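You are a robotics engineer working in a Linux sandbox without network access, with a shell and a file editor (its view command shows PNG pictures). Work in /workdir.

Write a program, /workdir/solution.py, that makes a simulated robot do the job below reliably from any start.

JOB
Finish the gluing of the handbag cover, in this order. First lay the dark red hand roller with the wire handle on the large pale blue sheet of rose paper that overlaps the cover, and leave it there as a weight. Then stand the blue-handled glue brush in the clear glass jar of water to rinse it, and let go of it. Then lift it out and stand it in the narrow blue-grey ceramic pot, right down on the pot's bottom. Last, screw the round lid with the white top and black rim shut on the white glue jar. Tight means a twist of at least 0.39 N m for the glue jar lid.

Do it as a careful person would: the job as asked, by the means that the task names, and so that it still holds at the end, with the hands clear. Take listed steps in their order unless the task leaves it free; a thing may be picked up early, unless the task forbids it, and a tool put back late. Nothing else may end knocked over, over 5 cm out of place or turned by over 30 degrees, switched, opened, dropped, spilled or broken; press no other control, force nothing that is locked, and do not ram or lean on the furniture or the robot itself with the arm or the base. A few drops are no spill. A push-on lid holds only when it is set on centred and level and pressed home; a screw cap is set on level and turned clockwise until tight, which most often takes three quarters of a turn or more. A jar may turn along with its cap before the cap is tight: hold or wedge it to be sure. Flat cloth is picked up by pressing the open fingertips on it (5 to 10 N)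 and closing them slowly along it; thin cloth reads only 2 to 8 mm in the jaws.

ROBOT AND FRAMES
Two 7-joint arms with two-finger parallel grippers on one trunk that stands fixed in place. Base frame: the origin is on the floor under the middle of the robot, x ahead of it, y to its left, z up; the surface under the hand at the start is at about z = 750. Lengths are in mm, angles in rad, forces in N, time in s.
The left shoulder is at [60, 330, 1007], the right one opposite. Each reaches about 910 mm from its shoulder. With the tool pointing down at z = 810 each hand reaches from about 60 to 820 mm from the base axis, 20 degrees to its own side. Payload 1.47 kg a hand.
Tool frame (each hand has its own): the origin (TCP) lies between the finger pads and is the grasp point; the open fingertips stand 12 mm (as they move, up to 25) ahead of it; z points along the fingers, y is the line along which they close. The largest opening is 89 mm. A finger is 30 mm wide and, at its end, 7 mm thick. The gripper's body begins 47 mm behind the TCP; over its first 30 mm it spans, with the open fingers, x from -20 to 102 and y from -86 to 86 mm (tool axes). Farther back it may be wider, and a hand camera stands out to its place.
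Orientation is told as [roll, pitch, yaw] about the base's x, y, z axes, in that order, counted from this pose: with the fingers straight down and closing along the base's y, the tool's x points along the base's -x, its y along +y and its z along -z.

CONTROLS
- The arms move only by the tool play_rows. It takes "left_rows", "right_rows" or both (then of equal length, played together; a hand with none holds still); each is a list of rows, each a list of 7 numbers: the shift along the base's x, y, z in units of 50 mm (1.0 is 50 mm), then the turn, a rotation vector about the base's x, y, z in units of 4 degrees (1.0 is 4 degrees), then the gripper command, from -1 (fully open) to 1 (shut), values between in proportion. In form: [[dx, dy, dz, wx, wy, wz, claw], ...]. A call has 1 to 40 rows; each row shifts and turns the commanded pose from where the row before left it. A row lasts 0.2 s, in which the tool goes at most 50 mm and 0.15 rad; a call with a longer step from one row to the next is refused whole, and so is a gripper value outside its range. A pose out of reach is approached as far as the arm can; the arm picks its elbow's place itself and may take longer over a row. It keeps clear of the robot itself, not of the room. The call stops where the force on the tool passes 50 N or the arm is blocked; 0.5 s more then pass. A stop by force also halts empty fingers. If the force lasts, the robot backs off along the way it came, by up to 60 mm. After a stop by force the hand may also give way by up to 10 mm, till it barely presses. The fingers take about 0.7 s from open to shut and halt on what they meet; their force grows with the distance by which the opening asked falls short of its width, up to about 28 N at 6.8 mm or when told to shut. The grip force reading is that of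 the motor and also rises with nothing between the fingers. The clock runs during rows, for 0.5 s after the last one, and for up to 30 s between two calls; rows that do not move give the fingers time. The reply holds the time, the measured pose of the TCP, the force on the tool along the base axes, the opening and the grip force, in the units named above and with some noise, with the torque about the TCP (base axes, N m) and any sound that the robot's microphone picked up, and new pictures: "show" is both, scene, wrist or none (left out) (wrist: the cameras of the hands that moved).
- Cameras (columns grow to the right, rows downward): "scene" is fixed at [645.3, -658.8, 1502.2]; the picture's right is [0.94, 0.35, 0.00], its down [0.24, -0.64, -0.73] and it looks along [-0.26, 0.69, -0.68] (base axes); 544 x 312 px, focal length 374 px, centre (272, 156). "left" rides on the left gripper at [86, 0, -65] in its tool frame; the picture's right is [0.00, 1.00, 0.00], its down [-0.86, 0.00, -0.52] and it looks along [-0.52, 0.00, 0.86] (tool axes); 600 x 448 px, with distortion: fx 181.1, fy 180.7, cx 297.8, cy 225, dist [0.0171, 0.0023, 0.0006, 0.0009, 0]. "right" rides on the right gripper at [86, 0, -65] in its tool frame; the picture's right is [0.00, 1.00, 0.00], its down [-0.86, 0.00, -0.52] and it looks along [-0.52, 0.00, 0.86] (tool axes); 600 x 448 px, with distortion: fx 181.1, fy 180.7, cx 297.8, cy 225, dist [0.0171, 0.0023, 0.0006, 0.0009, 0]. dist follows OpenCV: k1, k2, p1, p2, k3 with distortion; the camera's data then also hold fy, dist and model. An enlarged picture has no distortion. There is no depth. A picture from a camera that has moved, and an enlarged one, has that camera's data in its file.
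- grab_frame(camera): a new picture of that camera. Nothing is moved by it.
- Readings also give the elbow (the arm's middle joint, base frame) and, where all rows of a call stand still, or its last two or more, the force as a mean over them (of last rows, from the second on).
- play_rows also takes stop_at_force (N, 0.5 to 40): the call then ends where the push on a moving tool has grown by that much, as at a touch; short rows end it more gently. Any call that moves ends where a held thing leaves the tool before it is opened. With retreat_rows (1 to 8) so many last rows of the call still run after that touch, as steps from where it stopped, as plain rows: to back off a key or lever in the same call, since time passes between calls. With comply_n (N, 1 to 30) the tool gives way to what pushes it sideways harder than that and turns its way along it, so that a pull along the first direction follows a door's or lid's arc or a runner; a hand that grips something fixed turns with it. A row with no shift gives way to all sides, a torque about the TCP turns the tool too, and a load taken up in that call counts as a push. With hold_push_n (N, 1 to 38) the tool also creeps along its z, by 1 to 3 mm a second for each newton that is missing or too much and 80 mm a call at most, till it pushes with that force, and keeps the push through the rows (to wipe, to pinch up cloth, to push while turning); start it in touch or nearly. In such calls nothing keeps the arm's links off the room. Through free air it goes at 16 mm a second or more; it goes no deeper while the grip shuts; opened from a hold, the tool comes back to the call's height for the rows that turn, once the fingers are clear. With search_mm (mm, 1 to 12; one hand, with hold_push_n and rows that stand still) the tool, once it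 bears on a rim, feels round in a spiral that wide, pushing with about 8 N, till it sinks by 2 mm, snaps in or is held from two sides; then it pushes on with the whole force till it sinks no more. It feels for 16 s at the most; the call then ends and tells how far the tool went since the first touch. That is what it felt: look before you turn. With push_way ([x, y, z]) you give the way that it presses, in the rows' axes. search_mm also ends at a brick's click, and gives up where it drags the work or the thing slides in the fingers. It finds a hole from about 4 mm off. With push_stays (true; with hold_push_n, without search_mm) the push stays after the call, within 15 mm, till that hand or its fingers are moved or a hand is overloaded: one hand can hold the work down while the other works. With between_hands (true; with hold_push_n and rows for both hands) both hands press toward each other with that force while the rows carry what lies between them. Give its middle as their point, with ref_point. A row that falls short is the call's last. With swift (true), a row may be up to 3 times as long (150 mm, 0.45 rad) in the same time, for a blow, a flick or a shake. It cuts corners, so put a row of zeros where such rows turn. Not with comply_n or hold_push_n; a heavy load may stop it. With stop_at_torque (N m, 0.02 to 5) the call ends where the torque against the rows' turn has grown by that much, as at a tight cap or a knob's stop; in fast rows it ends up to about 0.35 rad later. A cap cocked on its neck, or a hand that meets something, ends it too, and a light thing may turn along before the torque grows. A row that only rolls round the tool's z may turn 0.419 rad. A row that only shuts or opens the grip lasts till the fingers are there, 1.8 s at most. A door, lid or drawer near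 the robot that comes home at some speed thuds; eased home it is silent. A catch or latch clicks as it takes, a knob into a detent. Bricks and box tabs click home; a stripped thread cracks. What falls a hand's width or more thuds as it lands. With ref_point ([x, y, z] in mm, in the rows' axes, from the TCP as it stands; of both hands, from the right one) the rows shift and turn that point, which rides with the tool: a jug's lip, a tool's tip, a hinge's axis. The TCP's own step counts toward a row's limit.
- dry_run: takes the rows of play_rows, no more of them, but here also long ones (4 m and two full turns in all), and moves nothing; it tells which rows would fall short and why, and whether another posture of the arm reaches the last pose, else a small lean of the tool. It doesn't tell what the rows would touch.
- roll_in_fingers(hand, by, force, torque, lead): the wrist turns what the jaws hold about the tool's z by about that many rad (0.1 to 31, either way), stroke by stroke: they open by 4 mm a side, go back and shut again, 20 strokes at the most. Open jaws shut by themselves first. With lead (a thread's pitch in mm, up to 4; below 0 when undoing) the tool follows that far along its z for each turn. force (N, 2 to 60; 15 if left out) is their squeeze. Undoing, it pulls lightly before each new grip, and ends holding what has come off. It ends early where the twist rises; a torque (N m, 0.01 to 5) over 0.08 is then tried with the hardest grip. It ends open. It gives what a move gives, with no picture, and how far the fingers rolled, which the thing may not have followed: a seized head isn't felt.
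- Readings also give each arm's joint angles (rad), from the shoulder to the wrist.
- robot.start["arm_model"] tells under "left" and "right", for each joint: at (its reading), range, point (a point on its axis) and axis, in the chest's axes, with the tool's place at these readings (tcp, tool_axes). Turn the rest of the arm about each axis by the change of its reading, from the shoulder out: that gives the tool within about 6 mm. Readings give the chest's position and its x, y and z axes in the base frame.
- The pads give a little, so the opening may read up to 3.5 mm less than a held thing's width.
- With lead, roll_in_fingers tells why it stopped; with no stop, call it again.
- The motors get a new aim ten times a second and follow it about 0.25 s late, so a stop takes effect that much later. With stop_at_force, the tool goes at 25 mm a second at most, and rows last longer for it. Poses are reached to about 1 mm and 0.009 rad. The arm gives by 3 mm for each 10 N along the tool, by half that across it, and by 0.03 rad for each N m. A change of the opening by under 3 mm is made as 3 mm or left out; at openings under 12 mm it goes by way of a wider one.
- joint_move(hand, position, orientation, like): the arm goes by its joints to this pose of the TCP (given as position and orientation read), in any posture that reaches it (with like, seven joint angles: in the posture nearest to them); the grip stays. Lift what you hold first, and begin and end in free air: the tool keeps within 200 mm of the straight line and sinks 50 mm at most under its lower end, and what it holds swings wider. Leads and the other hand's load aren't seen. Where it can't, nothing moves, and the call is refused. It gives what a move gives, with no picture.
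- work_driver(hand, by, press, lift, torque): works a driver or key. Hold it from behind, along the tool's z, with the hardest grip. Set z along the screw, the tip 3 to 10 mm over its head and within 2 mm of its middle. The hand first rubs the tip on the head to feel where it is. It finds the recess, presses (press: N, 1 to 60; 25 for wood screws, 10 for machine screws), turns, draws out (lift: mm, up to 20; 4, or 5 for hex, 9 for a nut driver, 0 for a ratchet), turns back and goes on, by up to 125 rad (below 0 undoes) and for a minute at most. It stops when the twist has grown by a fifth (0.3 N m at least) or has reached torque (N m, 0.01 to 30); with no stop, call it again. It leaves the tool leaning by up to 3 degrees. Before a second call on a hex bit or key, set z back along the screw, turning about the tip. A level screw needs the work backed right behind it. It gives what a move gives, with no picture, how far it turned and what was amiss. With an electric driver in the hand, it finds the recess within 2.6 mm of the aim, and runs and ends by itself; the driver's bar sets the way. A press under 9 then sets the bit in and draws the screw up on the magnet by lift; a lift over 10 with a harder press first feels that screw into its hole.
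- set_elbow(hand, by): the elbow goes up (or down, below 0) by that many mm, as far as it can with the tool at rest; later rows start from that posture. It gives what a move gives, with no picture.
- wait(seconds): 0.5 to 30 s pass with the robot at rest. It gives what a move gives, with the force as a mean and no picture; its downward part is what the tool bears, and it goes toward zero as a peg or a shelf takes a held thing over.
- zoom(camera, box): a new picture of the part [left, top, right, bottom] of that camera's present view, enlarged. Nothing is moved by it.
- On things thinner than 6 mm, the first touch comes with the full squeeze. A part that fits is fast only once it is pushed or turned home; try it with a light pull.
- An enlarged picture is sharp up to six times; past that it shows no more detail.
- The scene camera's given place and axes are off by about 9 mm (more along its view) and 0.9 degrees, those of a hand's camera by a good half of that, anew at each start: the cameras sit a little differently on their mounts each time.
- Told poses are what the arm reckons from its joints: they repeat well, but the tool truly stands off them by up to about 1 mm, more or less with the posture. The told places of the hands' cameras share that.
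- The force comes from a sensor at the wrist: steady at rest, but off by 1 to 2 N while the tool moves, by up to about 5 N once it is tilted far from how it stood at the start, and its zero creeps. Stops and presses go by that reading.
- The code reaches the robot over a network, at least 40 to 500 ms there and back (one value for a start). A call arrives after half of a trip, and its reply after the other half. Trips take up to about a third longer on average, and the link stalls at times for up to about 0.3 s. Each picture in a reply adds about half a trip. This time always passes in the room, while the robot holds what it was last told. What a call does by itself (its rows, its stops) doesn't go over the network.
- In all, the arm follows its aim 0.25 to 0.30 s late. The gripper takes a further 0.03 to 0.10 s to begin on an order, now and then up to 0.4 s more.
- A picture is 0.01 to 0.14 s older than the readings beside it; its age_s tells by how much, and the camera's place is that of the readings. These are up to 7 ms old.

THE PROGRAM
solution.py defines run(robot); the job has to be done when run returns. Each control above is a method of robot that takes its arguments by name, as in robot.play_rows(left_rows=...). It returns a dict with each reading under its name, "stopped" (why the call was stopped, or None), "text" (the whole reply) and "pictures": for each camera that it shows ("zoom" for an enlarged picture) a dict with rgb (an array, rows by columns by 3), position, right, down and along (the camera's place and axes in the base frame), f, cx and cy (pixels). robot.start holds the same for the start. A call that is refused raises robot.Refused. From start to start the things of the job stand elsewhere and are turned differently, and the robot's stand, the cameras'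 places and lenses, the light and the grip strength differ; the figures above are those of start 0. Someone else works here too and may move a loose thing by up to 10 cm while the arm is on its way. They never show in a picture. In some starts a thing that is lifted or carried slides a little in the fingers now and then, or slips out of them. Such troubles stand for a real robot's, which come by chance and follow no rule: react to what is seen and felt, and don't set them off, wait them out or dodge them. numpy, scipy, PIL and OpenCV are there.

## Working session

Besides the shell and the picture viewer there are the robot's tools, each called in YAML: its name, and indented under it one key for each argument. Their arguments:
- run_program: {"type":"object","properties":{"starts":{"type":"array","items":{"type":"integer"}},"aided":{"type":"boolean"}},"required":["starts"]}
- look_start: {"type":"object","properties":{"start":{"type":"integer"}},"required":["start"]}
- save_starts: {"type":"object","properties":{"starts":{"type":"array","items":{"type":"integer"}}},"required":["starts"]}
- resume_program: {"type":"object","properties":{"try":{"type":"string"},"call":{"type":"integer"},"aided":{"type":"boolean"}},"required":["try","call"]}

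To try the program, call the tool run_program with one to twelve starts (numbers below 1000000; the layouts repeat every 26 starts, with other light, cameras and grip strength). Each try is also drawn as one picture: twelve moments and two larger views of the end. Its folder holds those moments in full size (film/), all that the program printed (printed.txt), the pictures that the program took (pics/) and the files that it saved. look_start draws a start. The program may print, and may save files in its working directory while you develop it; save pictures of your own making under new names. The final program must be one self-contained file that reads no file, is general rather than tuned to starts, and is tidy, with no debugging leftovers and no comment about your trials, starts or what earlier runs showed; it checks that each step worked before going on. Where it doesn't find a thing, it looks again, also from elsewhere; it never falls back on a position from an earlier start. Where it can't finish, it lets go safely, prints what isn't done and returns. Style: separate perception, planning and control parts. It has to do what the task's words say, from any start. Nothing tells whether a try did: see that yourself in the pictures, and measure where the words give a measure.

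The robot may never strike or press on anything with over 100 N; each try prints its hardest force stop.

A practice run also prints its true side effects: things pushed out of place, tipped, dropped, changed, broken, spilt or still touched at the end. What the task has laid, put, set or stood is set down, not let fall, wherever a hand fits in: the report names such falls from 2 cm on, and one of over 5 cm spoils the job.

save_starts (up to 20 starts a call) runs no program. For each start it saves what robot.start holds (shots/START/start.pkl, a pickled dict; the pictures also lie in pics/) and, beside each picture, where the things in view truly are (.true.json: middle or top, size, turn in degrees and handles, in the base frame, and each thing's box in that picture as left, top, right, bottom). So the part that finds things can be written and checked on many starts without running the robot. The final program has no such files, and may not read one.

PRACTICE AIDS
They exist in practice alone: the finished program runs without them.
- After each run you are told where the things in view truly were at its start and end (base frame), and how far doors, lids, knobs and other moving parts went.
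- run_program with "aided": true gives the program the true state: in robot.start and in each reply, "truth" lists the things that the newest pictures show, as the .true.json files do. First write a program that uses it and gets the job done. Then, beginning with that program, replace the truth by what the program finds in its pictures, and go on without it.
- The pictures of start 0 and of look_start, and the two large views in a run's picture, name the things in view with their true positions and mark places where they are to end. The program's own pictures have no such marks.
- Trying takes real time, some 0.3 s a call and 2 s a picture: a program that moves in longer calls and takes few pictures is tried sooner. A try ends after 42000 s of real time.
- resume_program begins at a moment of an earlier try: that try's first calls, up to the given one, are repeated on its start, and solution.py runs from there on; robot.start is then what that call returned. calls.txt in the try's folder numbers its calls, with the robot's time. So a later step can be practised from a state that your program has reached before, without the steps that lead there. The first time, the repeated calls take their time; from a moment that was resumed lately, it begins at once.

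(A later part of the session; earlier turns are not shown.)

```bash
cd /workdir; cat src/50_job.py
```

```text
# =============================================================================
# The job
# =============================================================================

class Job:
    """Does the steps in their order, each after a look over the table; after a setback it takes the step up anew."""

    ATTEMPTS = 6
    STILL = 12.0  # a thing that is farther than this from where it was taken to be calls for a new plan

    def __init__(self, robot):
        link = Link(robot)
        self.hands = {side: Hand(link, side) for side in SIDES}
        self.cameras = {side: Camera() for side in SIDES}
        self.scene = Scene()
        self.planner = Planner(self.scene, lambda: {side: hand.stance for side, hand in self.hands.items()})
        self.surveys = 0
        self.placed = set()  # the things that were set down on purpose when they were last held
        self.jar_home = None  # where the jar was first taken
        self.lid_tight = False

    def do(self):
        steps = {
            "lay the roller on the rose paper": self.lay_roller,
            "stand the brush in the glass of water": lambda: self.stand_brush("glass"),
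            "stand the brush in the pot": lambda: self.stand_brush("pot"),
            "screw the lid tight on the glue jar": self.close_jar,
            "check that everything is still in place": self.check_all,
        }
        for index, step in enumerate(steps.values()):
            if not self.attempt(step):
                print("Not done: " + "; ".join(list(steps)[index:]) + ".")
                return
        print("The job is done.")

    def attempt(self, step):
        for _ in range(self.ATTEMPTS):
            try:
                self.survey()
                step()
                return True
            except Setback as setback:
                print(f"Setback: {setback}.")
                self.free_hands()
        return False

    # Looking

    def view(self, hand):
        return View(hand.picture(), self.cameras[hand.side], hand.pose, hand.gap)

    def close_up(self, hand, point):
        """An enlarged view of the point and what is round it, if the hand's camera has that in sight."""
        whole = View(hand.picture(), self.cameras[hand.side].for_one_posture(), hand.pose, hand.gap)
        self.scene.align(whole)
        centre, size = whole.project(point), np.array(whole.rgb.shape[1::-1])
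        half = size * max(1 / 12, 130.0 * whole.focal[1] / distance(whole.eye, point) / size[1])
        if np.any(centre < half) or np.any(centre + half > size):
            return whole
        return View(hand.enlargement([*(centre - half), *(centre + half)]), whole.camera, whole.tool, whole.gap)

    def survey(self):
        """Look over the whole table with both hands, from other places each time."""
        views = []
        for hand in self.hands.values():
            self.park(hand)
        for hand in self.hands.values():
            for pose in survey_poses(hand.side, self.surveys):
                self.travel(hand, pose)
                views.append(self.view(hand))
            self.park(hand)
        self.surveys += 1
        known = self.scene.poses
        self.scene.survey(views)
        for name in Scene.ORDER:
            if name in known and name not in self.scene.poses:
                self.look_again(name, known[name])

    def look_again(self, name, pose):
        """Look closely at the place where a thing was that the survey has missed."""
        self.scene.poses[name] = pose
        spot = to_base(pose, SHAPES[name].anchor)
        if self.scene.review([self.close_up(hand, spot) for hand in self.hands.values()], name) is None:
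            del self.scene.poses[name]

    def views_of(self, hand, name):
        """The hand's own view; for the brush off the table, which needs depth, also that of the other hand."""
        views = [self.view(hand)]
        if name == "brush" and (hand.load or self.scene.vessel_of_brush()):
            brush = hand.load_pose if hand.load else self.scene["brush"]
            views.append(self.close_up(self.hands[other_side(hand.side)], to_base(brush, 50.0 * UP)))
        return views

    def review(self, hand, name, views=None):
        """Look at the thing, if need be also with the other hand; how far it is from where it was taken to be."""
        moved = self.scene.review(views or self.views_of(hand, name), name)
        if moved is None:
            moved = self.scene.review([self.close_up(self.hands[other_side(hand.side)], self.scene.place(name))], name)
        if moved is None:
            raise Setback(f"the {name} is not where it was")
        return moved

    def all_still(self, hand, name, views):
        """Look at the thing and at the vessels around it; whether they are all where they were taken to be."""
        busy = [name] + [other.load.name for other in self.hands.values() if other.load]
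        shifts = [self.scene.notice(views[:1], vessel) for vessel in VESSELS if vessel not in busy]
        return max([self.review(hand, name, views), *shifts]) < self.STILL

    def review_load(self, hand, views):
        """See how the load lies in the fingers now."""
        name = hand.load.name
        finding = find_held(views, name, hand.pose, hand.load_pose)
        if finding.merit > 1.0:
            hand.load = Load(name, np.linalg.inv(hand.pose) @ finding.pose)

    # Moving the empty hand

    def travel(self, hand, pose):
        for joints in hand.chain.postures(pose):
            with suppress(Setback):
                return hand.jump(pose, joints)
        raise Setback(f"the {hand.side} arm did not get through")

    def park(self, hand):
        if pose_distance(hand.pose, parking_pose(hand.side)) > 15.0:
            self.travel(hand, parking_pose(hand.side))

    def withdraw(self, hand, back, *spared):
        """Leave for travel height, at first along `back`."""
        if hand.pose[2, 3] < TRAVEL_HEIGHT - 10.0:
            hand.move(way_out(self.planner.room(hand.side, *spared), hand.stance, back))

    def free_hands(self):
        """Bring back what the hands hold, let go of it, and get them out of the way."""
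        for hand in sorted(self.hands.values(), key=lambda hand: -hand.pose[2, 3]):
            with suppress(Setback):
                if hand.load:
                    hand.feel(hand.trail[::-1])
            with suppress(Setback):
                hand.let_go()
                self.withdraw(hand, -hand.pose[:3, 2] if hand.pose[2, 3] > TABLE + 100.0 else UP)
                self.park(hand)

    # Taking and carrying

    def approach(self, hand, name, grip):
        """Come near, looking at the thing on the way; the grip's pose then, or None if something has been moved."""
        relative = np.linalg.inv(self.scene[name]) @ grip.pose
        for length in (FAR, NEAR):
            hand.move([shifted(self.scene[name] @ relative, length * grip.back)])
            if not self.all_still(hand, name, self.views_of(hand, name)):
                return None
        return self.scene[name] @ relative

    def take(self, name, plan):
        """Grasp the thing in the way that `plan()` chooses; the hand that has it."""
        for _ in range(3):
            grip, route = plan()
            hand = self.hands[grip.side]
            hand.jump(route.path[0], route.joints)
            hand.set_opening(grip.opening)
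            pose = self.approach(hand, name, grip)
            if pose is not None:
                self.placed.discard(name)
                self.close_in(hand, name, pose)
                hand.grasp(name, self.scene[name])
                return hand
            self.withdraw(hand, grip.back)
            self.park(hand)
        raise Setback(f"the {name} does not stay in one place")

    def close_in(self, hand, name, pose):
        """Bring the open fingers round the thing; for a flat one, they first feel for the table."""
        rise = CLEAR_OF_TABLE + finger_depth(pose[:3, :3], WIDTHS[name]) - finger_depth(pose[:3, :3], hand.gap)
        if pose[2, 3] - finger_depth(pose[:3, :3], WIDTHS[name]) > TABLE + CLEAR_OF_TABLE + 1.0 or name == "jar":
            if hand.feel([pose]) and pose_distance(hand.pose, pose) > 6.0:
                raise Setback(f"the fingers have met something on their way to the {name}")
            return
        hand.feel([shifted(pose, (4.0 - rise) * UP)], further=9.0)
        if hand.height_over(pose) + rise > 3.5:
            raise Setback(f"the fingers have met something on their way to the {name}")
        hand.move([shifted(pose, (hand.height_over(pose) + rise) * UP)])

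    def carry(self, hand, goals, target):
        """Bring the load over the target, following that if it is moved; the pose in which the load belongs."""
        for _ in range(4):
            goal, route = self.planner.deliver(hand.side, hand.load, goals())
            before = self.scene.place(target)
            hand.move(route.path[:-1])
            views = self.views_of(hand, hand.load.name)
            if hand.load.name in HELD_SHAPES:
                self.review_load(hand, views)
            if self.all_still(hand, target, views[:1]):
                return shifted(goal.pose, self.scene.place(target) - before)
        raise Setback(f"the {target} does not stay in one place")

    def set_down(self, hand, pose, force=Hand.TOUCH):
        """Lower the load to the pose until it bears on something; how far above the pose it has stopped."""
        tool = pose @ np.linalg.inv(hand.load.pose)
        hand.move([shifted(tool, max(hand.height_over(tool), 4.0) * UP)])
        hand.feel([shifted(tool, 4.0 * UP)], further=12.0, force=force)
        return hand.height_over(tool)

    def leave(self, hand, back):
        """Let go of the load where it is, and draw back."""
        name = hand.load.name
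        self.scene.put(name, hand.load_pose)
        self.placed.add(name)
        hand.move([shifted(hand.pose, UP)])
        hand.let_go()
        self.withdraw(hand, back, name)

    # The steps

    def lay_roller(self):
        if "roller" in self.placed and self.scene.roller_on_paper():
            return
        hand = self.take("roller", self.planner.take_roller)
        pose = self.carry(hand, self.planner.roller_goals, "paper")
        if self.set_down(hand, pose) > 5.0 and self.set_down(hand, pose, force=10.0) > 12.0:
            raise Setback("the roller does not come down on the paper")
        self.leave(hand, UP)
        views = [self.view(hand)]
        self.review(hand, "roller", views)
        self.scene.notice(views, "paper")
        self.park(hand)
        if not self.scene.roller_on_paper():
            raise Setback("the roller does not lie on the paper")

    def stand_brush(self, vessel):
        source = self.scene.vessel_of_brush()
        if "brush" in self.placed and source == vessel:
            return
        hand = self.take("brush", lambda: self.planner.take_brush(vessel))
        if source:
            hand.move(self.planner.brush_out(hand.pose, hand.load, source))
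        failed = []
        for _ in range(3):
            pose = self.carry(hand, lambda: self.planner.brush_goals(vessel, failed), vessel)
            hovering = hand.pose
            if self.set_down(hand, pose) < 10.0 and self.review(hand, vessel) < self.STILL:
                break
            failed.append(pose)
            hand.move([shifted(hand.pose, -hand.height_over(hovering) * UP)])
        else:
            raise Setback(f"the brush does not get down into the {vessel}")
        self.leave(hand, -hand.pose[:3, 2])
        self.review(hand, "brush")
        self.park(hand)
        if self.scene.vessel_of_brush() != vessel:
            raise Setback(f"the brush does not stand in the {vessel}")

    def turn_lid_over(self):
        """Stand the overturned lid on its rim, and tip it on against the table, so that it swivels in the fingers."""
        hand = self.take("lid", self.planner.take_overturned_lid)
        goal, route = self.planner.deliver(hand.side, hand.load, self.planner.rim_goals())
        hand.move(route.path[:-1])
        self.set_down(hand, goal.pose)
        hand.drag(20.0 * heading(tool_azimuth(hand.pose)))
        self.scene.put("lid", make_pose(np.eye(3), raised(hand.load_pose[:3, 3])))
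        hand.let_go()
        self.withdraw(hand, UP, "lid")
        self.survey()
        if self.scene.lid_overturned():
            raise Setback("the lid still lies on its back")

    def move_jar(self, hand, pose):
        if pose_distance(hand.load_pose, pose) > 2 * self.STILL:
            _, route = self.planner.deliver(hand.side, hand.load, self.planner.jar_goals(pose))
            hand.move(route.path[:-1])
            self.set_down(hand, pose)
            self.scene.put("jar", make_pose(np.eye(3), raised(hand.load_pose[:3, 3])))

    def hold_jar(self):
        """One hand takes hold of the jar, and moves it if the other could not work on it there; also its former pose."""
        workplaces = []

        def plan():
            workplaces.append(self.planner.workplace())
            return self.planner.take_jar(workplaces[-1])

        hand = self.take("jar", plan)
        if self.jar_home is None:
            self.jar_home = self.scene.place("jar")
        home = make_pose(hand.load_pose[:3, :3], self.jar_home)
        self.move_jar(hand, workplaces[-1].pose)
        self.review(hand, "jar")
        return hand, home

    def seat_lid(self, holder):
        """The other hand sets the lid level on the jar's neck; that hand."""
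        goal, = self.planner.lid_goals(holder.side)
        seat = shifted(goal.pose, (LID_SEATED - LID_HOVERING) * UP)
        hand = self.take("lid", lambda: self.planner.take_lid(holder.side))
        for attempt in range(3):
            if attempt or not self.scene.lid_on_jar():
                hand.move([goal.pose @ np.linalg.inv(hand.load.pose)] if attempt
                          else self.planner.deliver(hand.side, hand.load, [goal])[1].path)
                self.review_load(hand, [self.view(hand), self.view(holder)])
            self.set_down(hand, seat)
            hand.search_seat()
            if hand.load_pose[2, 3] - seat[2, 3] < 3.5:
                return hand
        raise Setback("the lid does not find the jar's neck")

    def close_jar(self):
        if self.lid_tight:
            return
        if self.scene.lid_overturned():
            self.turn_lid_over()
        holder, home = self.hold_jar()
        turner = self.seat_lid(holder)
        lid = turner.load_pose
        Screwing(turner, lid, turner_pose(lid[:3, 3], tool_azimuth(holder.pose) + STROKE, LID_HALF_ON)).tighten()
        self.lid_tight = True
        self.scene.put("lid", lid)
        turner.let_go()
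        self.withdraw(turner, -turner.pose[:3, 2], "jar", "lid")
        self.park(turner)
        self.move_jar(holder, home)
        self.leave(holder, UP)
        self.park(holder)

    def check_all(self):
        self.lay_roller()
        self.stand_brush("pot")
        if not self.scene.lid_on_jar():
            raise Setback("the lid is not to be seen on the jar")


def run(robot):
    Job(robot).do()
```

```bash
cd /workdir; cat src/20_views.py src/22_shapes.py
```

```text
# =============================================================================
# Perception
# =============================================================================

def ramp(value, zero, one):
    return np.clip((value - zero) / (one - zero), 0.0, 1.0)


@cache
def table_grid():
    """The cells of the work area as points at the table's height, indexed by x, then y."""
    xs, ys = (np.arange(low, high, CELL) for low, high in zip(*WORK_AREA))
    return raised(np.stack(np.meshgrid(xs, ys, indexing="ij"), -1))


class Camera:
    """A hand's camera. It sits a little off its told place, by a shift and a turn in its own axes."""

    PLAY = np.array([4.0, 4.0, 7.0, 0.009, 0.009, 0.009])  # of the mount
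    SWAY = np.array([1.5, 1.5, 1.5, 0.012, 0.012, 0.012])  # of the arm, from one posture to another

    def __init__(self, expected=np.zeros(6), play=PLAY, wood=None):
        self.offset = self.expected = expected
        self.play, self.wood = play, wood

    def for_one_posture(self):
        """A copy whose place can be fitted to a single view."""
        return Camera(self.offset, self.SWAY, self.wood)

    def place(self, told, change=0.0):
        offset = self.offset + change
        return told @ make_pose(turn(offset[3:]), offset[:3])

    def wood_among(self, colours):
        """The colour of the table's wood, which is the warmest one around, among these of a picture."""
        coolness = np.log(colours[:, 2] / colours[:, 0])
        warmest = np.percentile(coolness, 15) if self.wood is None else math.log(self.wood[2] / self.wood[0])
        wooden = colours[np.abs(coolness - warmest) < 0.2]
        if len(wooden) > 30:
            self.wood = np.median(wooden, 0)
        return self.wood


class View:
    """A picture, with the geometry that ties its pixels to the base frame."""

    def __init__(self, picture, camera, tool, gap):
        self.rgb, self.camera, self.tool, self.gap = picture["rgb"], camera, tool, gap
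        self.focal = np.array([picture["f"], picture.get("fy", picture["f"])])
        self.centre = np.array([picture["cx"], picture["cy"]])
        self.lens = np.array(picture.get("dist", np.zeros(5)), float)
        axes = np.array([picture["right"], picture["down"], picture["along"]]).T
        self.told = make_pose(turn(turn_vector(axes)), picture["position"])
        self.refresh()

    def refresh(self):
        """Take over what is now known of the camera's place."""
        self.pose = self.camera.place(self.told)
        self.eye = self.pose[:3, 3]
        self.unhidden = np.ones(self.rgb.shape[:2], np.float32)
        for corners in box_corners(hand_boxes(self.gap)[:11] + [[-2.0], [2.0]]):
            corners[:, 2] = np.maximum(corners[:, 2], -72.0)
            outline = cv2.convexHull(np.round(self.project(to_base(self.tool, corners))).astype(np.int32))
            cv2.fillConvexPoly(self.unhidden, outline, 0.0)

    def project(self, points):
        """Pixels of the points; far outside the picture for those that are not ahead of the camera."""
        local = to_local(self.pose, points).astype(np.float32)
        depth = np.maximum(local[..., 2], 1e-3)
        x, y = np.clip(local[..., 0] / depth, -4, 4), np.clip(local[..., 1] / depth, -4, 4)
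        k1, k2, p1, p2, k3 = self.lens.tolist()
        (fx, fy), (cx, cy) = self.focal.tolist(), self.centre.tolist()
        r2 = x * x + y * y
        radial = 1 + r2 * (k1 + r2 * (k2 + r2 * k3))
        return np.stack([cx + fx * (x * radial + 2 * p1 * x * y + p2 * (r2 + 2 * x * x)),
                         cy + fy * (y * radial + 2 * p2 * x * y + p1 * (r2 + 2 * y * y))], -1) - 0.5

    def grain(self, points):
        """How large a pixel is at the points."""
        return np.linalg.norm(points - self.eye, axis=-1) / self.focal[0]

    def sees(self, point):
        return self.read(point[None], self.unhidden)[0][0] > 0.5

    def read(self, points, *images):
        """The images (of this view's size) where the points show in them; zero outside."""
        pixels = self.project(points).reshape(-1, 2)
        rows = np.pad(pixels, ((0, 1024 - len(pixels) % 1024), (0, 0))).reshape(-1, 1024, 2)
        return [cv2.remap(image, rows, None, cv2.INTER_LINEAR).reshape((-1,) + image.shape[2:])[:len(pixels)]
                .reshape(np.shape(points)[:-1] + image.shape[2:]) for image in images]

    @cached_property
    def colours(self):
        """Maps of how well each pixel fits the things' colours, all judged against the table's wood."""
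        smooth = cv2.GaussianBlur(self.rgb.astype(np.float32) + 8.0, (0, 0), 0.6)
        samples, seen = self.read(table_grid()[::2, ::2], smooth, self.unhidden)
        r, g, b = np.moveaxis(smooth / self.camera.wood_among(samples[seen > 0.99]), -1, 0)
        blue, green, light = np.log(b / r), np.log(g / np.sqrt(r * b)), np.log(r * g * b) / 3
        solid = ramp(blue, 0.15, 0.7)
        red = ramp(green, -0.3, -0.55)
        not_wood = np.maximum(ramp(blue, 0.1, 0.35), red)
        streak = cv2.morphologyEx(light, cv2.MORPH_BLACKHAT, np.ones((11, 11), np.uint8))
        pale = ramp(light, 0.25, 0.5) * ramp(blue, 1.6, 1.45)
        paper = pale * ramp(blue, 0.95, 1.15)
        return {
            "tint": b - r,
            "blush": r - g,
            "not wood": not_wood,
            "clutter": not_wood * (1.0 - paper),
            "wire": np.maximum(not_wood * ramp(blue, 1.15, 1.0), ramp(blue, 0.9, 1.0) * ramp(streak, 0.08, 0.25)),
            "solid": solid,
            "red": red,
            "paper": np.maximum(paper, pale * ramp(smooth[..., 2], 240.0, 258.0) * ramp(blue, 0.6, 0.8)),
            "lid": pale * ramp(blue, 0.8, 1.0),
            "shaded lid": ramp(light, -0.8, -0.35) * ramp(blue, 0.65, 0.9),
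            "black": np.maximum(ramp(light, -0.5, -0.9), solid * ramp(light, -0.1, -0.5)),
            "grey": solid * ramp(blue, 1.25, 1.08),
            "jar": solid * ramp(blue, 1.1, 0.98),
            "pot": ramp(blue + 0.3 * ramp(light, -0.5, -0.9), 0.92, 1.06) * ramp(light, 0.4, 0.0),
            "glass": ramp(blue, 0.12, 0.35) * ramp(blue, 1.2, 1.05) * ramp(np.abs(light), 0.7, 0.5),
            "water": ramp(blue, 0.12, 0.35) * ramp(blue, 0.95, 0.75) * ramp(np.abs(light), 0.5, 0.3),
            "handle": ramp(blue, 0.7, 1.45) * ramp(light, 0.75, 0.55),
            "blue": ramp(blue, 0.95, 1.4),
        }
# A shape tells how a thing looks from `eye`, for many poses at once. A patch is a set of points that
# have a colour, or lack it. An edge is a stretch of outline with that colour up to `depth` inside of
# it and not outside; the colour map `step` falls right at the edge. `slack` widens the margin allowed.
Patch = namedtuple("Patch", "colour points lacking", defaults=[False])
Edge = namedtuple("Edge", "colour step points outward depth slack", defaults=[1.0])


def flat_edge(colour, step, poses, points, outward, eye, depth):
    """An edge of a face that lies across the thing's z."""
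    points = to_base(poses, points)
    tangents = np.cross(UP, outward) @ np.swapaxes(poses[:, :3, :3], 1, 2)
    return Edge(colour, step, points, unit(np.cross(points - eye, tangents)), depth)


def rod_sides(colour, step, centres, way, radii, eye):
    """Both sides of a round rod."""
    side = unit(np.cross(way[:, None], centres - eye))
    outward, radii = np.hstack([side, -side]), np.tile(radii, 2)
    return Edge(colour, step, np.hstack([centres, centres]) + radii[:, None] * outward, outward, radii)


def rod_end(colour, step, centres, way, radius, eye):
    """The flat end of a round rod that points along `way`."""
    ray = unit(centres - eye)
    side = unit(np.cross(way, ray))
    outward = np.cross(ray, side)
    rim = centres + radius * unit(outward - way * np.sum(outward * way, 1, keepdims=True))
    points = rim[:, None] + np.array([[-0.2], [0.0], [0.2]]) * radius * side[:, None]
    return Edge(colour, step, points, np.repeat(outward[:, None], 3, 1), 10.0, slack=2.5)


def joined(*edges):
    """Edges of the same colour as one."""
    depth = np.concatenate([np.broadcast_to(edge.depth, edge.points.shape[1]) for edge in edges])
    return edges[0]._replace(points=np.hstack([edge.points for edge in edges]),
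                             outward=np.hstack([edge.outward for edge in edges]), depth=depth)


class Shape:
    """The defaults suit a round thing: how to search for it on the table, and what score proves it."""

    stride, headings, convincing = 1, [0.0], 0.3
    lying, anchor = np.eye(3), np.zeros(3)  # its axes at heading 0; the point that a search grid places
    height = 0.0  # of that point

    @property
    def freedoms(self):
        return np.diag([30.0, 30.0, 0.0, 0.0, 0.0, 0.5])[[0, 1, 5] if len(self.headings) > 1 else [0, 1]]

    def laid(self, spots, azimuth):
        return make_pose(turn(UP * azimuth) @ self.lying, raised(spots, self.height), self.anchor)


class VesselShape(Shape):
    """An upright round thing, given by its radii at some heights; `inner` is the colour in its mouth."""

    def __init__(self, inner, outer, profile, convincing):
        self.inner, self.outer, self.convincing = inner, outer, convincing
        self.heights, self.radii = np.array(profile).T

    def patches(self, poses):
        return [Patch(self.inner, to_base(poses, self.heights[-1] * UP + 0.55 * self.radii[-1] * circle(6))),
                Patch(self.outer, to_base(poses, along_z([0.1, 0.35, 0.6]) * self.heights[-1]))]

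    def edges(self, poses, eye):
        feet, around = poses[:, :3, 3], circle(24)
        growth = 1.0 / np.maximum(eye[2] - TABLE - self.heights, 5.0)
        widest = ((((feet - eye) @ around.T)[..., None] + self.radii) * growth).argmax(-1)
        arcs = feet[:, None] + self.radii[widest, None] * around + along_z(self.heights[widest])
        away = (feet - eye)[:, :2]
        swing = np.arccos(-self.radii[0] / np.maximum(np.linalg.norm(away, axis=1, keepdims=True), self.radii[0]))
        sides = heading(np.arctan2(away[:, 1:], away[:, :1]) + swing * np.repeat([-1.0, 1.0], 4))
        walls = feet[:, None] + self.radii[0] * sides + along_z([0.2, 0.4, 0.6, 0.8] * 2) * self.heights[1]
        return [joined(Edge(self.outer, "tint", arcs, unit(np.cross(arcs - eye, np.cross(UP, around))), 15.0),
                       Edge(self.outer, "tint", walls, sides, 15.0))]


class OverturnedLidShape(VesselShape):
    """The lid on its back, which is black all over."""

    lying, anchor = FINGERS_DOWN, LID_HEIGHT * UP

    def __init__(self, convincing):
        super().__init__("black", "black", [(0.0, LID_RADIUS), (LID_HEIGHT, LID_RADIUS)], convincing)

    def patches(self, poses):
        around = Patch("black", to_base(poses, self.anchor / 2 + 1.45 * LID_RADIUS * circle(12)), lacking=True)
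        return [Patch("black", to_base(poses, 0.7 * LID_RADIUS * circle(8))), around, around]

    def edges(self, poses, eye):
        return super().edges(poses @ make_pose(self.lying, self.anchor), eye)


class LidShape(Shape):
    """The lid's white top; where it lies `alone`, nothing round it has that colour."""

    def __init__(self, colour, alone, convincing):
        self.colour, self.alone, self.convincing = colour, alone, convincing

    def patches(self, poses):
        top = Patch(self.colour, to_base(poses, LID_HEIGHT * UP + 0.6 * LID_TOP_RADIUS * circle(8)))
        around = Patch(self.colour, to_base(poses, LID_HEIGHT * UP + 1.2 * LID_RADIUS * circle(8)), lacking=True)
        return [top, around] if self.alone else [top]

    def edges(self, poses, eye):
        return [flat_edge(self.colour, "tint", poses, LID_HEIGHT * UP + LID_TOP_RADIUS * circle(32), circle(32), eye, 15.0)]


class PaperShape(Shape):
    stride, headings, convincing = 2, np.arange(0.0, math.pi, deg(6)), 0.45

    def patches(self, poses):
        return [Patch("paper", to_base(poses, np.vstack([35.0 * circle(8), 62.0 * circle(12)])))]

    def edges(self, poses, eye):
        outward = np.repeat(circle(4), 10, 0)
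        square = outward + np.cross(UP, outward) * np.tile(np.linspace(-0.88, 0.88, 10), 4)[:, None]
        return [flat_edge("paper", "tint", poses, square * [*PAPER_SIZE / 2, 0.0] + 0.6 * UP, outward, eye, 30.0)]


class RollerShape(Shape):
    headings, convincing = np.arange(0.0, 2 * math.pi, deg(6)), 0.15

    def patches(self, poses):
        return [Patch("red", to_base(poses, ROLLER_RADIUS * UP + 4.0 * circle(4)))]

    def edges(self, poses, eye):
        axle = to_base(poses, [(0.0, y, ROLLER_RADIUS) for y in np.linspace(-28.0, 28.0, 7)])
        across = poses[:, :3, 1]
        rubber = joined(rod_sides("red", "blush", axle[:, 1:-1], across, np.full(5, 10.0), eye),
                        rod_end("red", "blush", axle[:, 0], -across, 2.0, eye),
                        rod_end("red", "blush", axle[:, -1], across, 2.0, eye))
        wire = np.array([(-x, side * (1.2 + 0.085 * x), 9.5 - 0.075 * x) for side in (-1, 1) for x in range(32, 95, 8)])
        return [rubber, flat_edge("wire", "wire", poses, wire, np.sign(wire * [0, 1, 0]), eye, 1.7)]


class BrushShape(Shape):
    """The brush, or only its handle up to `shown` along its z."""

    headings = np.arange(0.0, 2 * math.pi, deg(5))
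    lying, anchor, height = turn([0.0, deg(92.5), 0.0]), along_z(63.0), 7.0

    def __init__(self, shown, convincing):
        self.shown, self.convincing = shown, convincing

    def patches(self, poses):
        spots = to_base(poses, [self.anchor])
        return [Patch("handle", spots), Patch("handle", spots + 20.0 * circle(8), lacking=True)] * (self.shown == BRUSH_TIP)

    def edges(self, poses, eye):
        way = poses[:, :3, 2]
        along = np.linspace(BRUSH_END + 6.0, min(self.shown, BRUSH_FERRULE) - 6.0, 12)
        end, ferrule, bristles = np.moveaxis(to_base(poses, along_z([BRUSH_END, BRUSH_FERRULE, BRUSH_BRISTLES])), 1, 0)
        sides = rod_sides("handle", "handle", to_base(poses, along_z(along)), way, np.interp(along, *BRUSH_PROFILE), eye)
        butt = rod_end("handle", "handle", end, -way, 3.0, eye)
        collar = rod_end("handle", "blue", ferrule, way, 5.0, eye)
        if self.shown < BRUSH_FERRULE:
            return [sides, butt]
        if self.shown == BRUSH_FERRULE:
            return [joined(sides, butt), collar]
        head = rod_sides("grey", "solid", to_base(poses, along_z([101.0, 107.0, 113.0])), way, np.full(3, 9.0), eye)
        return [joined(sides, butt, collar), joined(head, rod_end("grey", "solid", bristles, way, 5.0, eye))]


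SHAPES = {
    "paper": PaperShape(),
    "lid": LidShape("lid", True, 0.55),
    "roller": RollerShape(),
    "brush": BrushShape(BRUSH_TIP, 0.15),
    "glass": VesselShape("water", "glass", [(3.0, 33.0), (43.0, 33.0)], 0.2),
    "pot": VesselShape("pot", "solid", [(0.0, 26.0), (85.0, 26.0)], 0.3),
    "jar": VesselShape("jar", "solid", [(0.0, 33.0), (55.0, 33.0), (74.0, 27.3)], 0.4),
}
CLOSED_JAR = VesselShape("lid", "solid", [(0.0, 33.0), (55.0, 33.0), (77.0, 30.0)], 0.4)
SHADED_LID = LidShape("shaded lid", True, 0.55)
OVERTURNED_LID = OverturnedLidShape(0.45)
LID_ON_JAR = LidShape("lid", False, 0.3)
STANDING_BRUSH = {"glass": BrushShape(85.0, 0.1), "pot": BrushShape(55.0, 0.16)}
HELD_SHAPES = {"brush": BrushShape(BRUSH_FERRULE, 0.15), "lid": LidShape("shaded lid", False, 0.25)}
```

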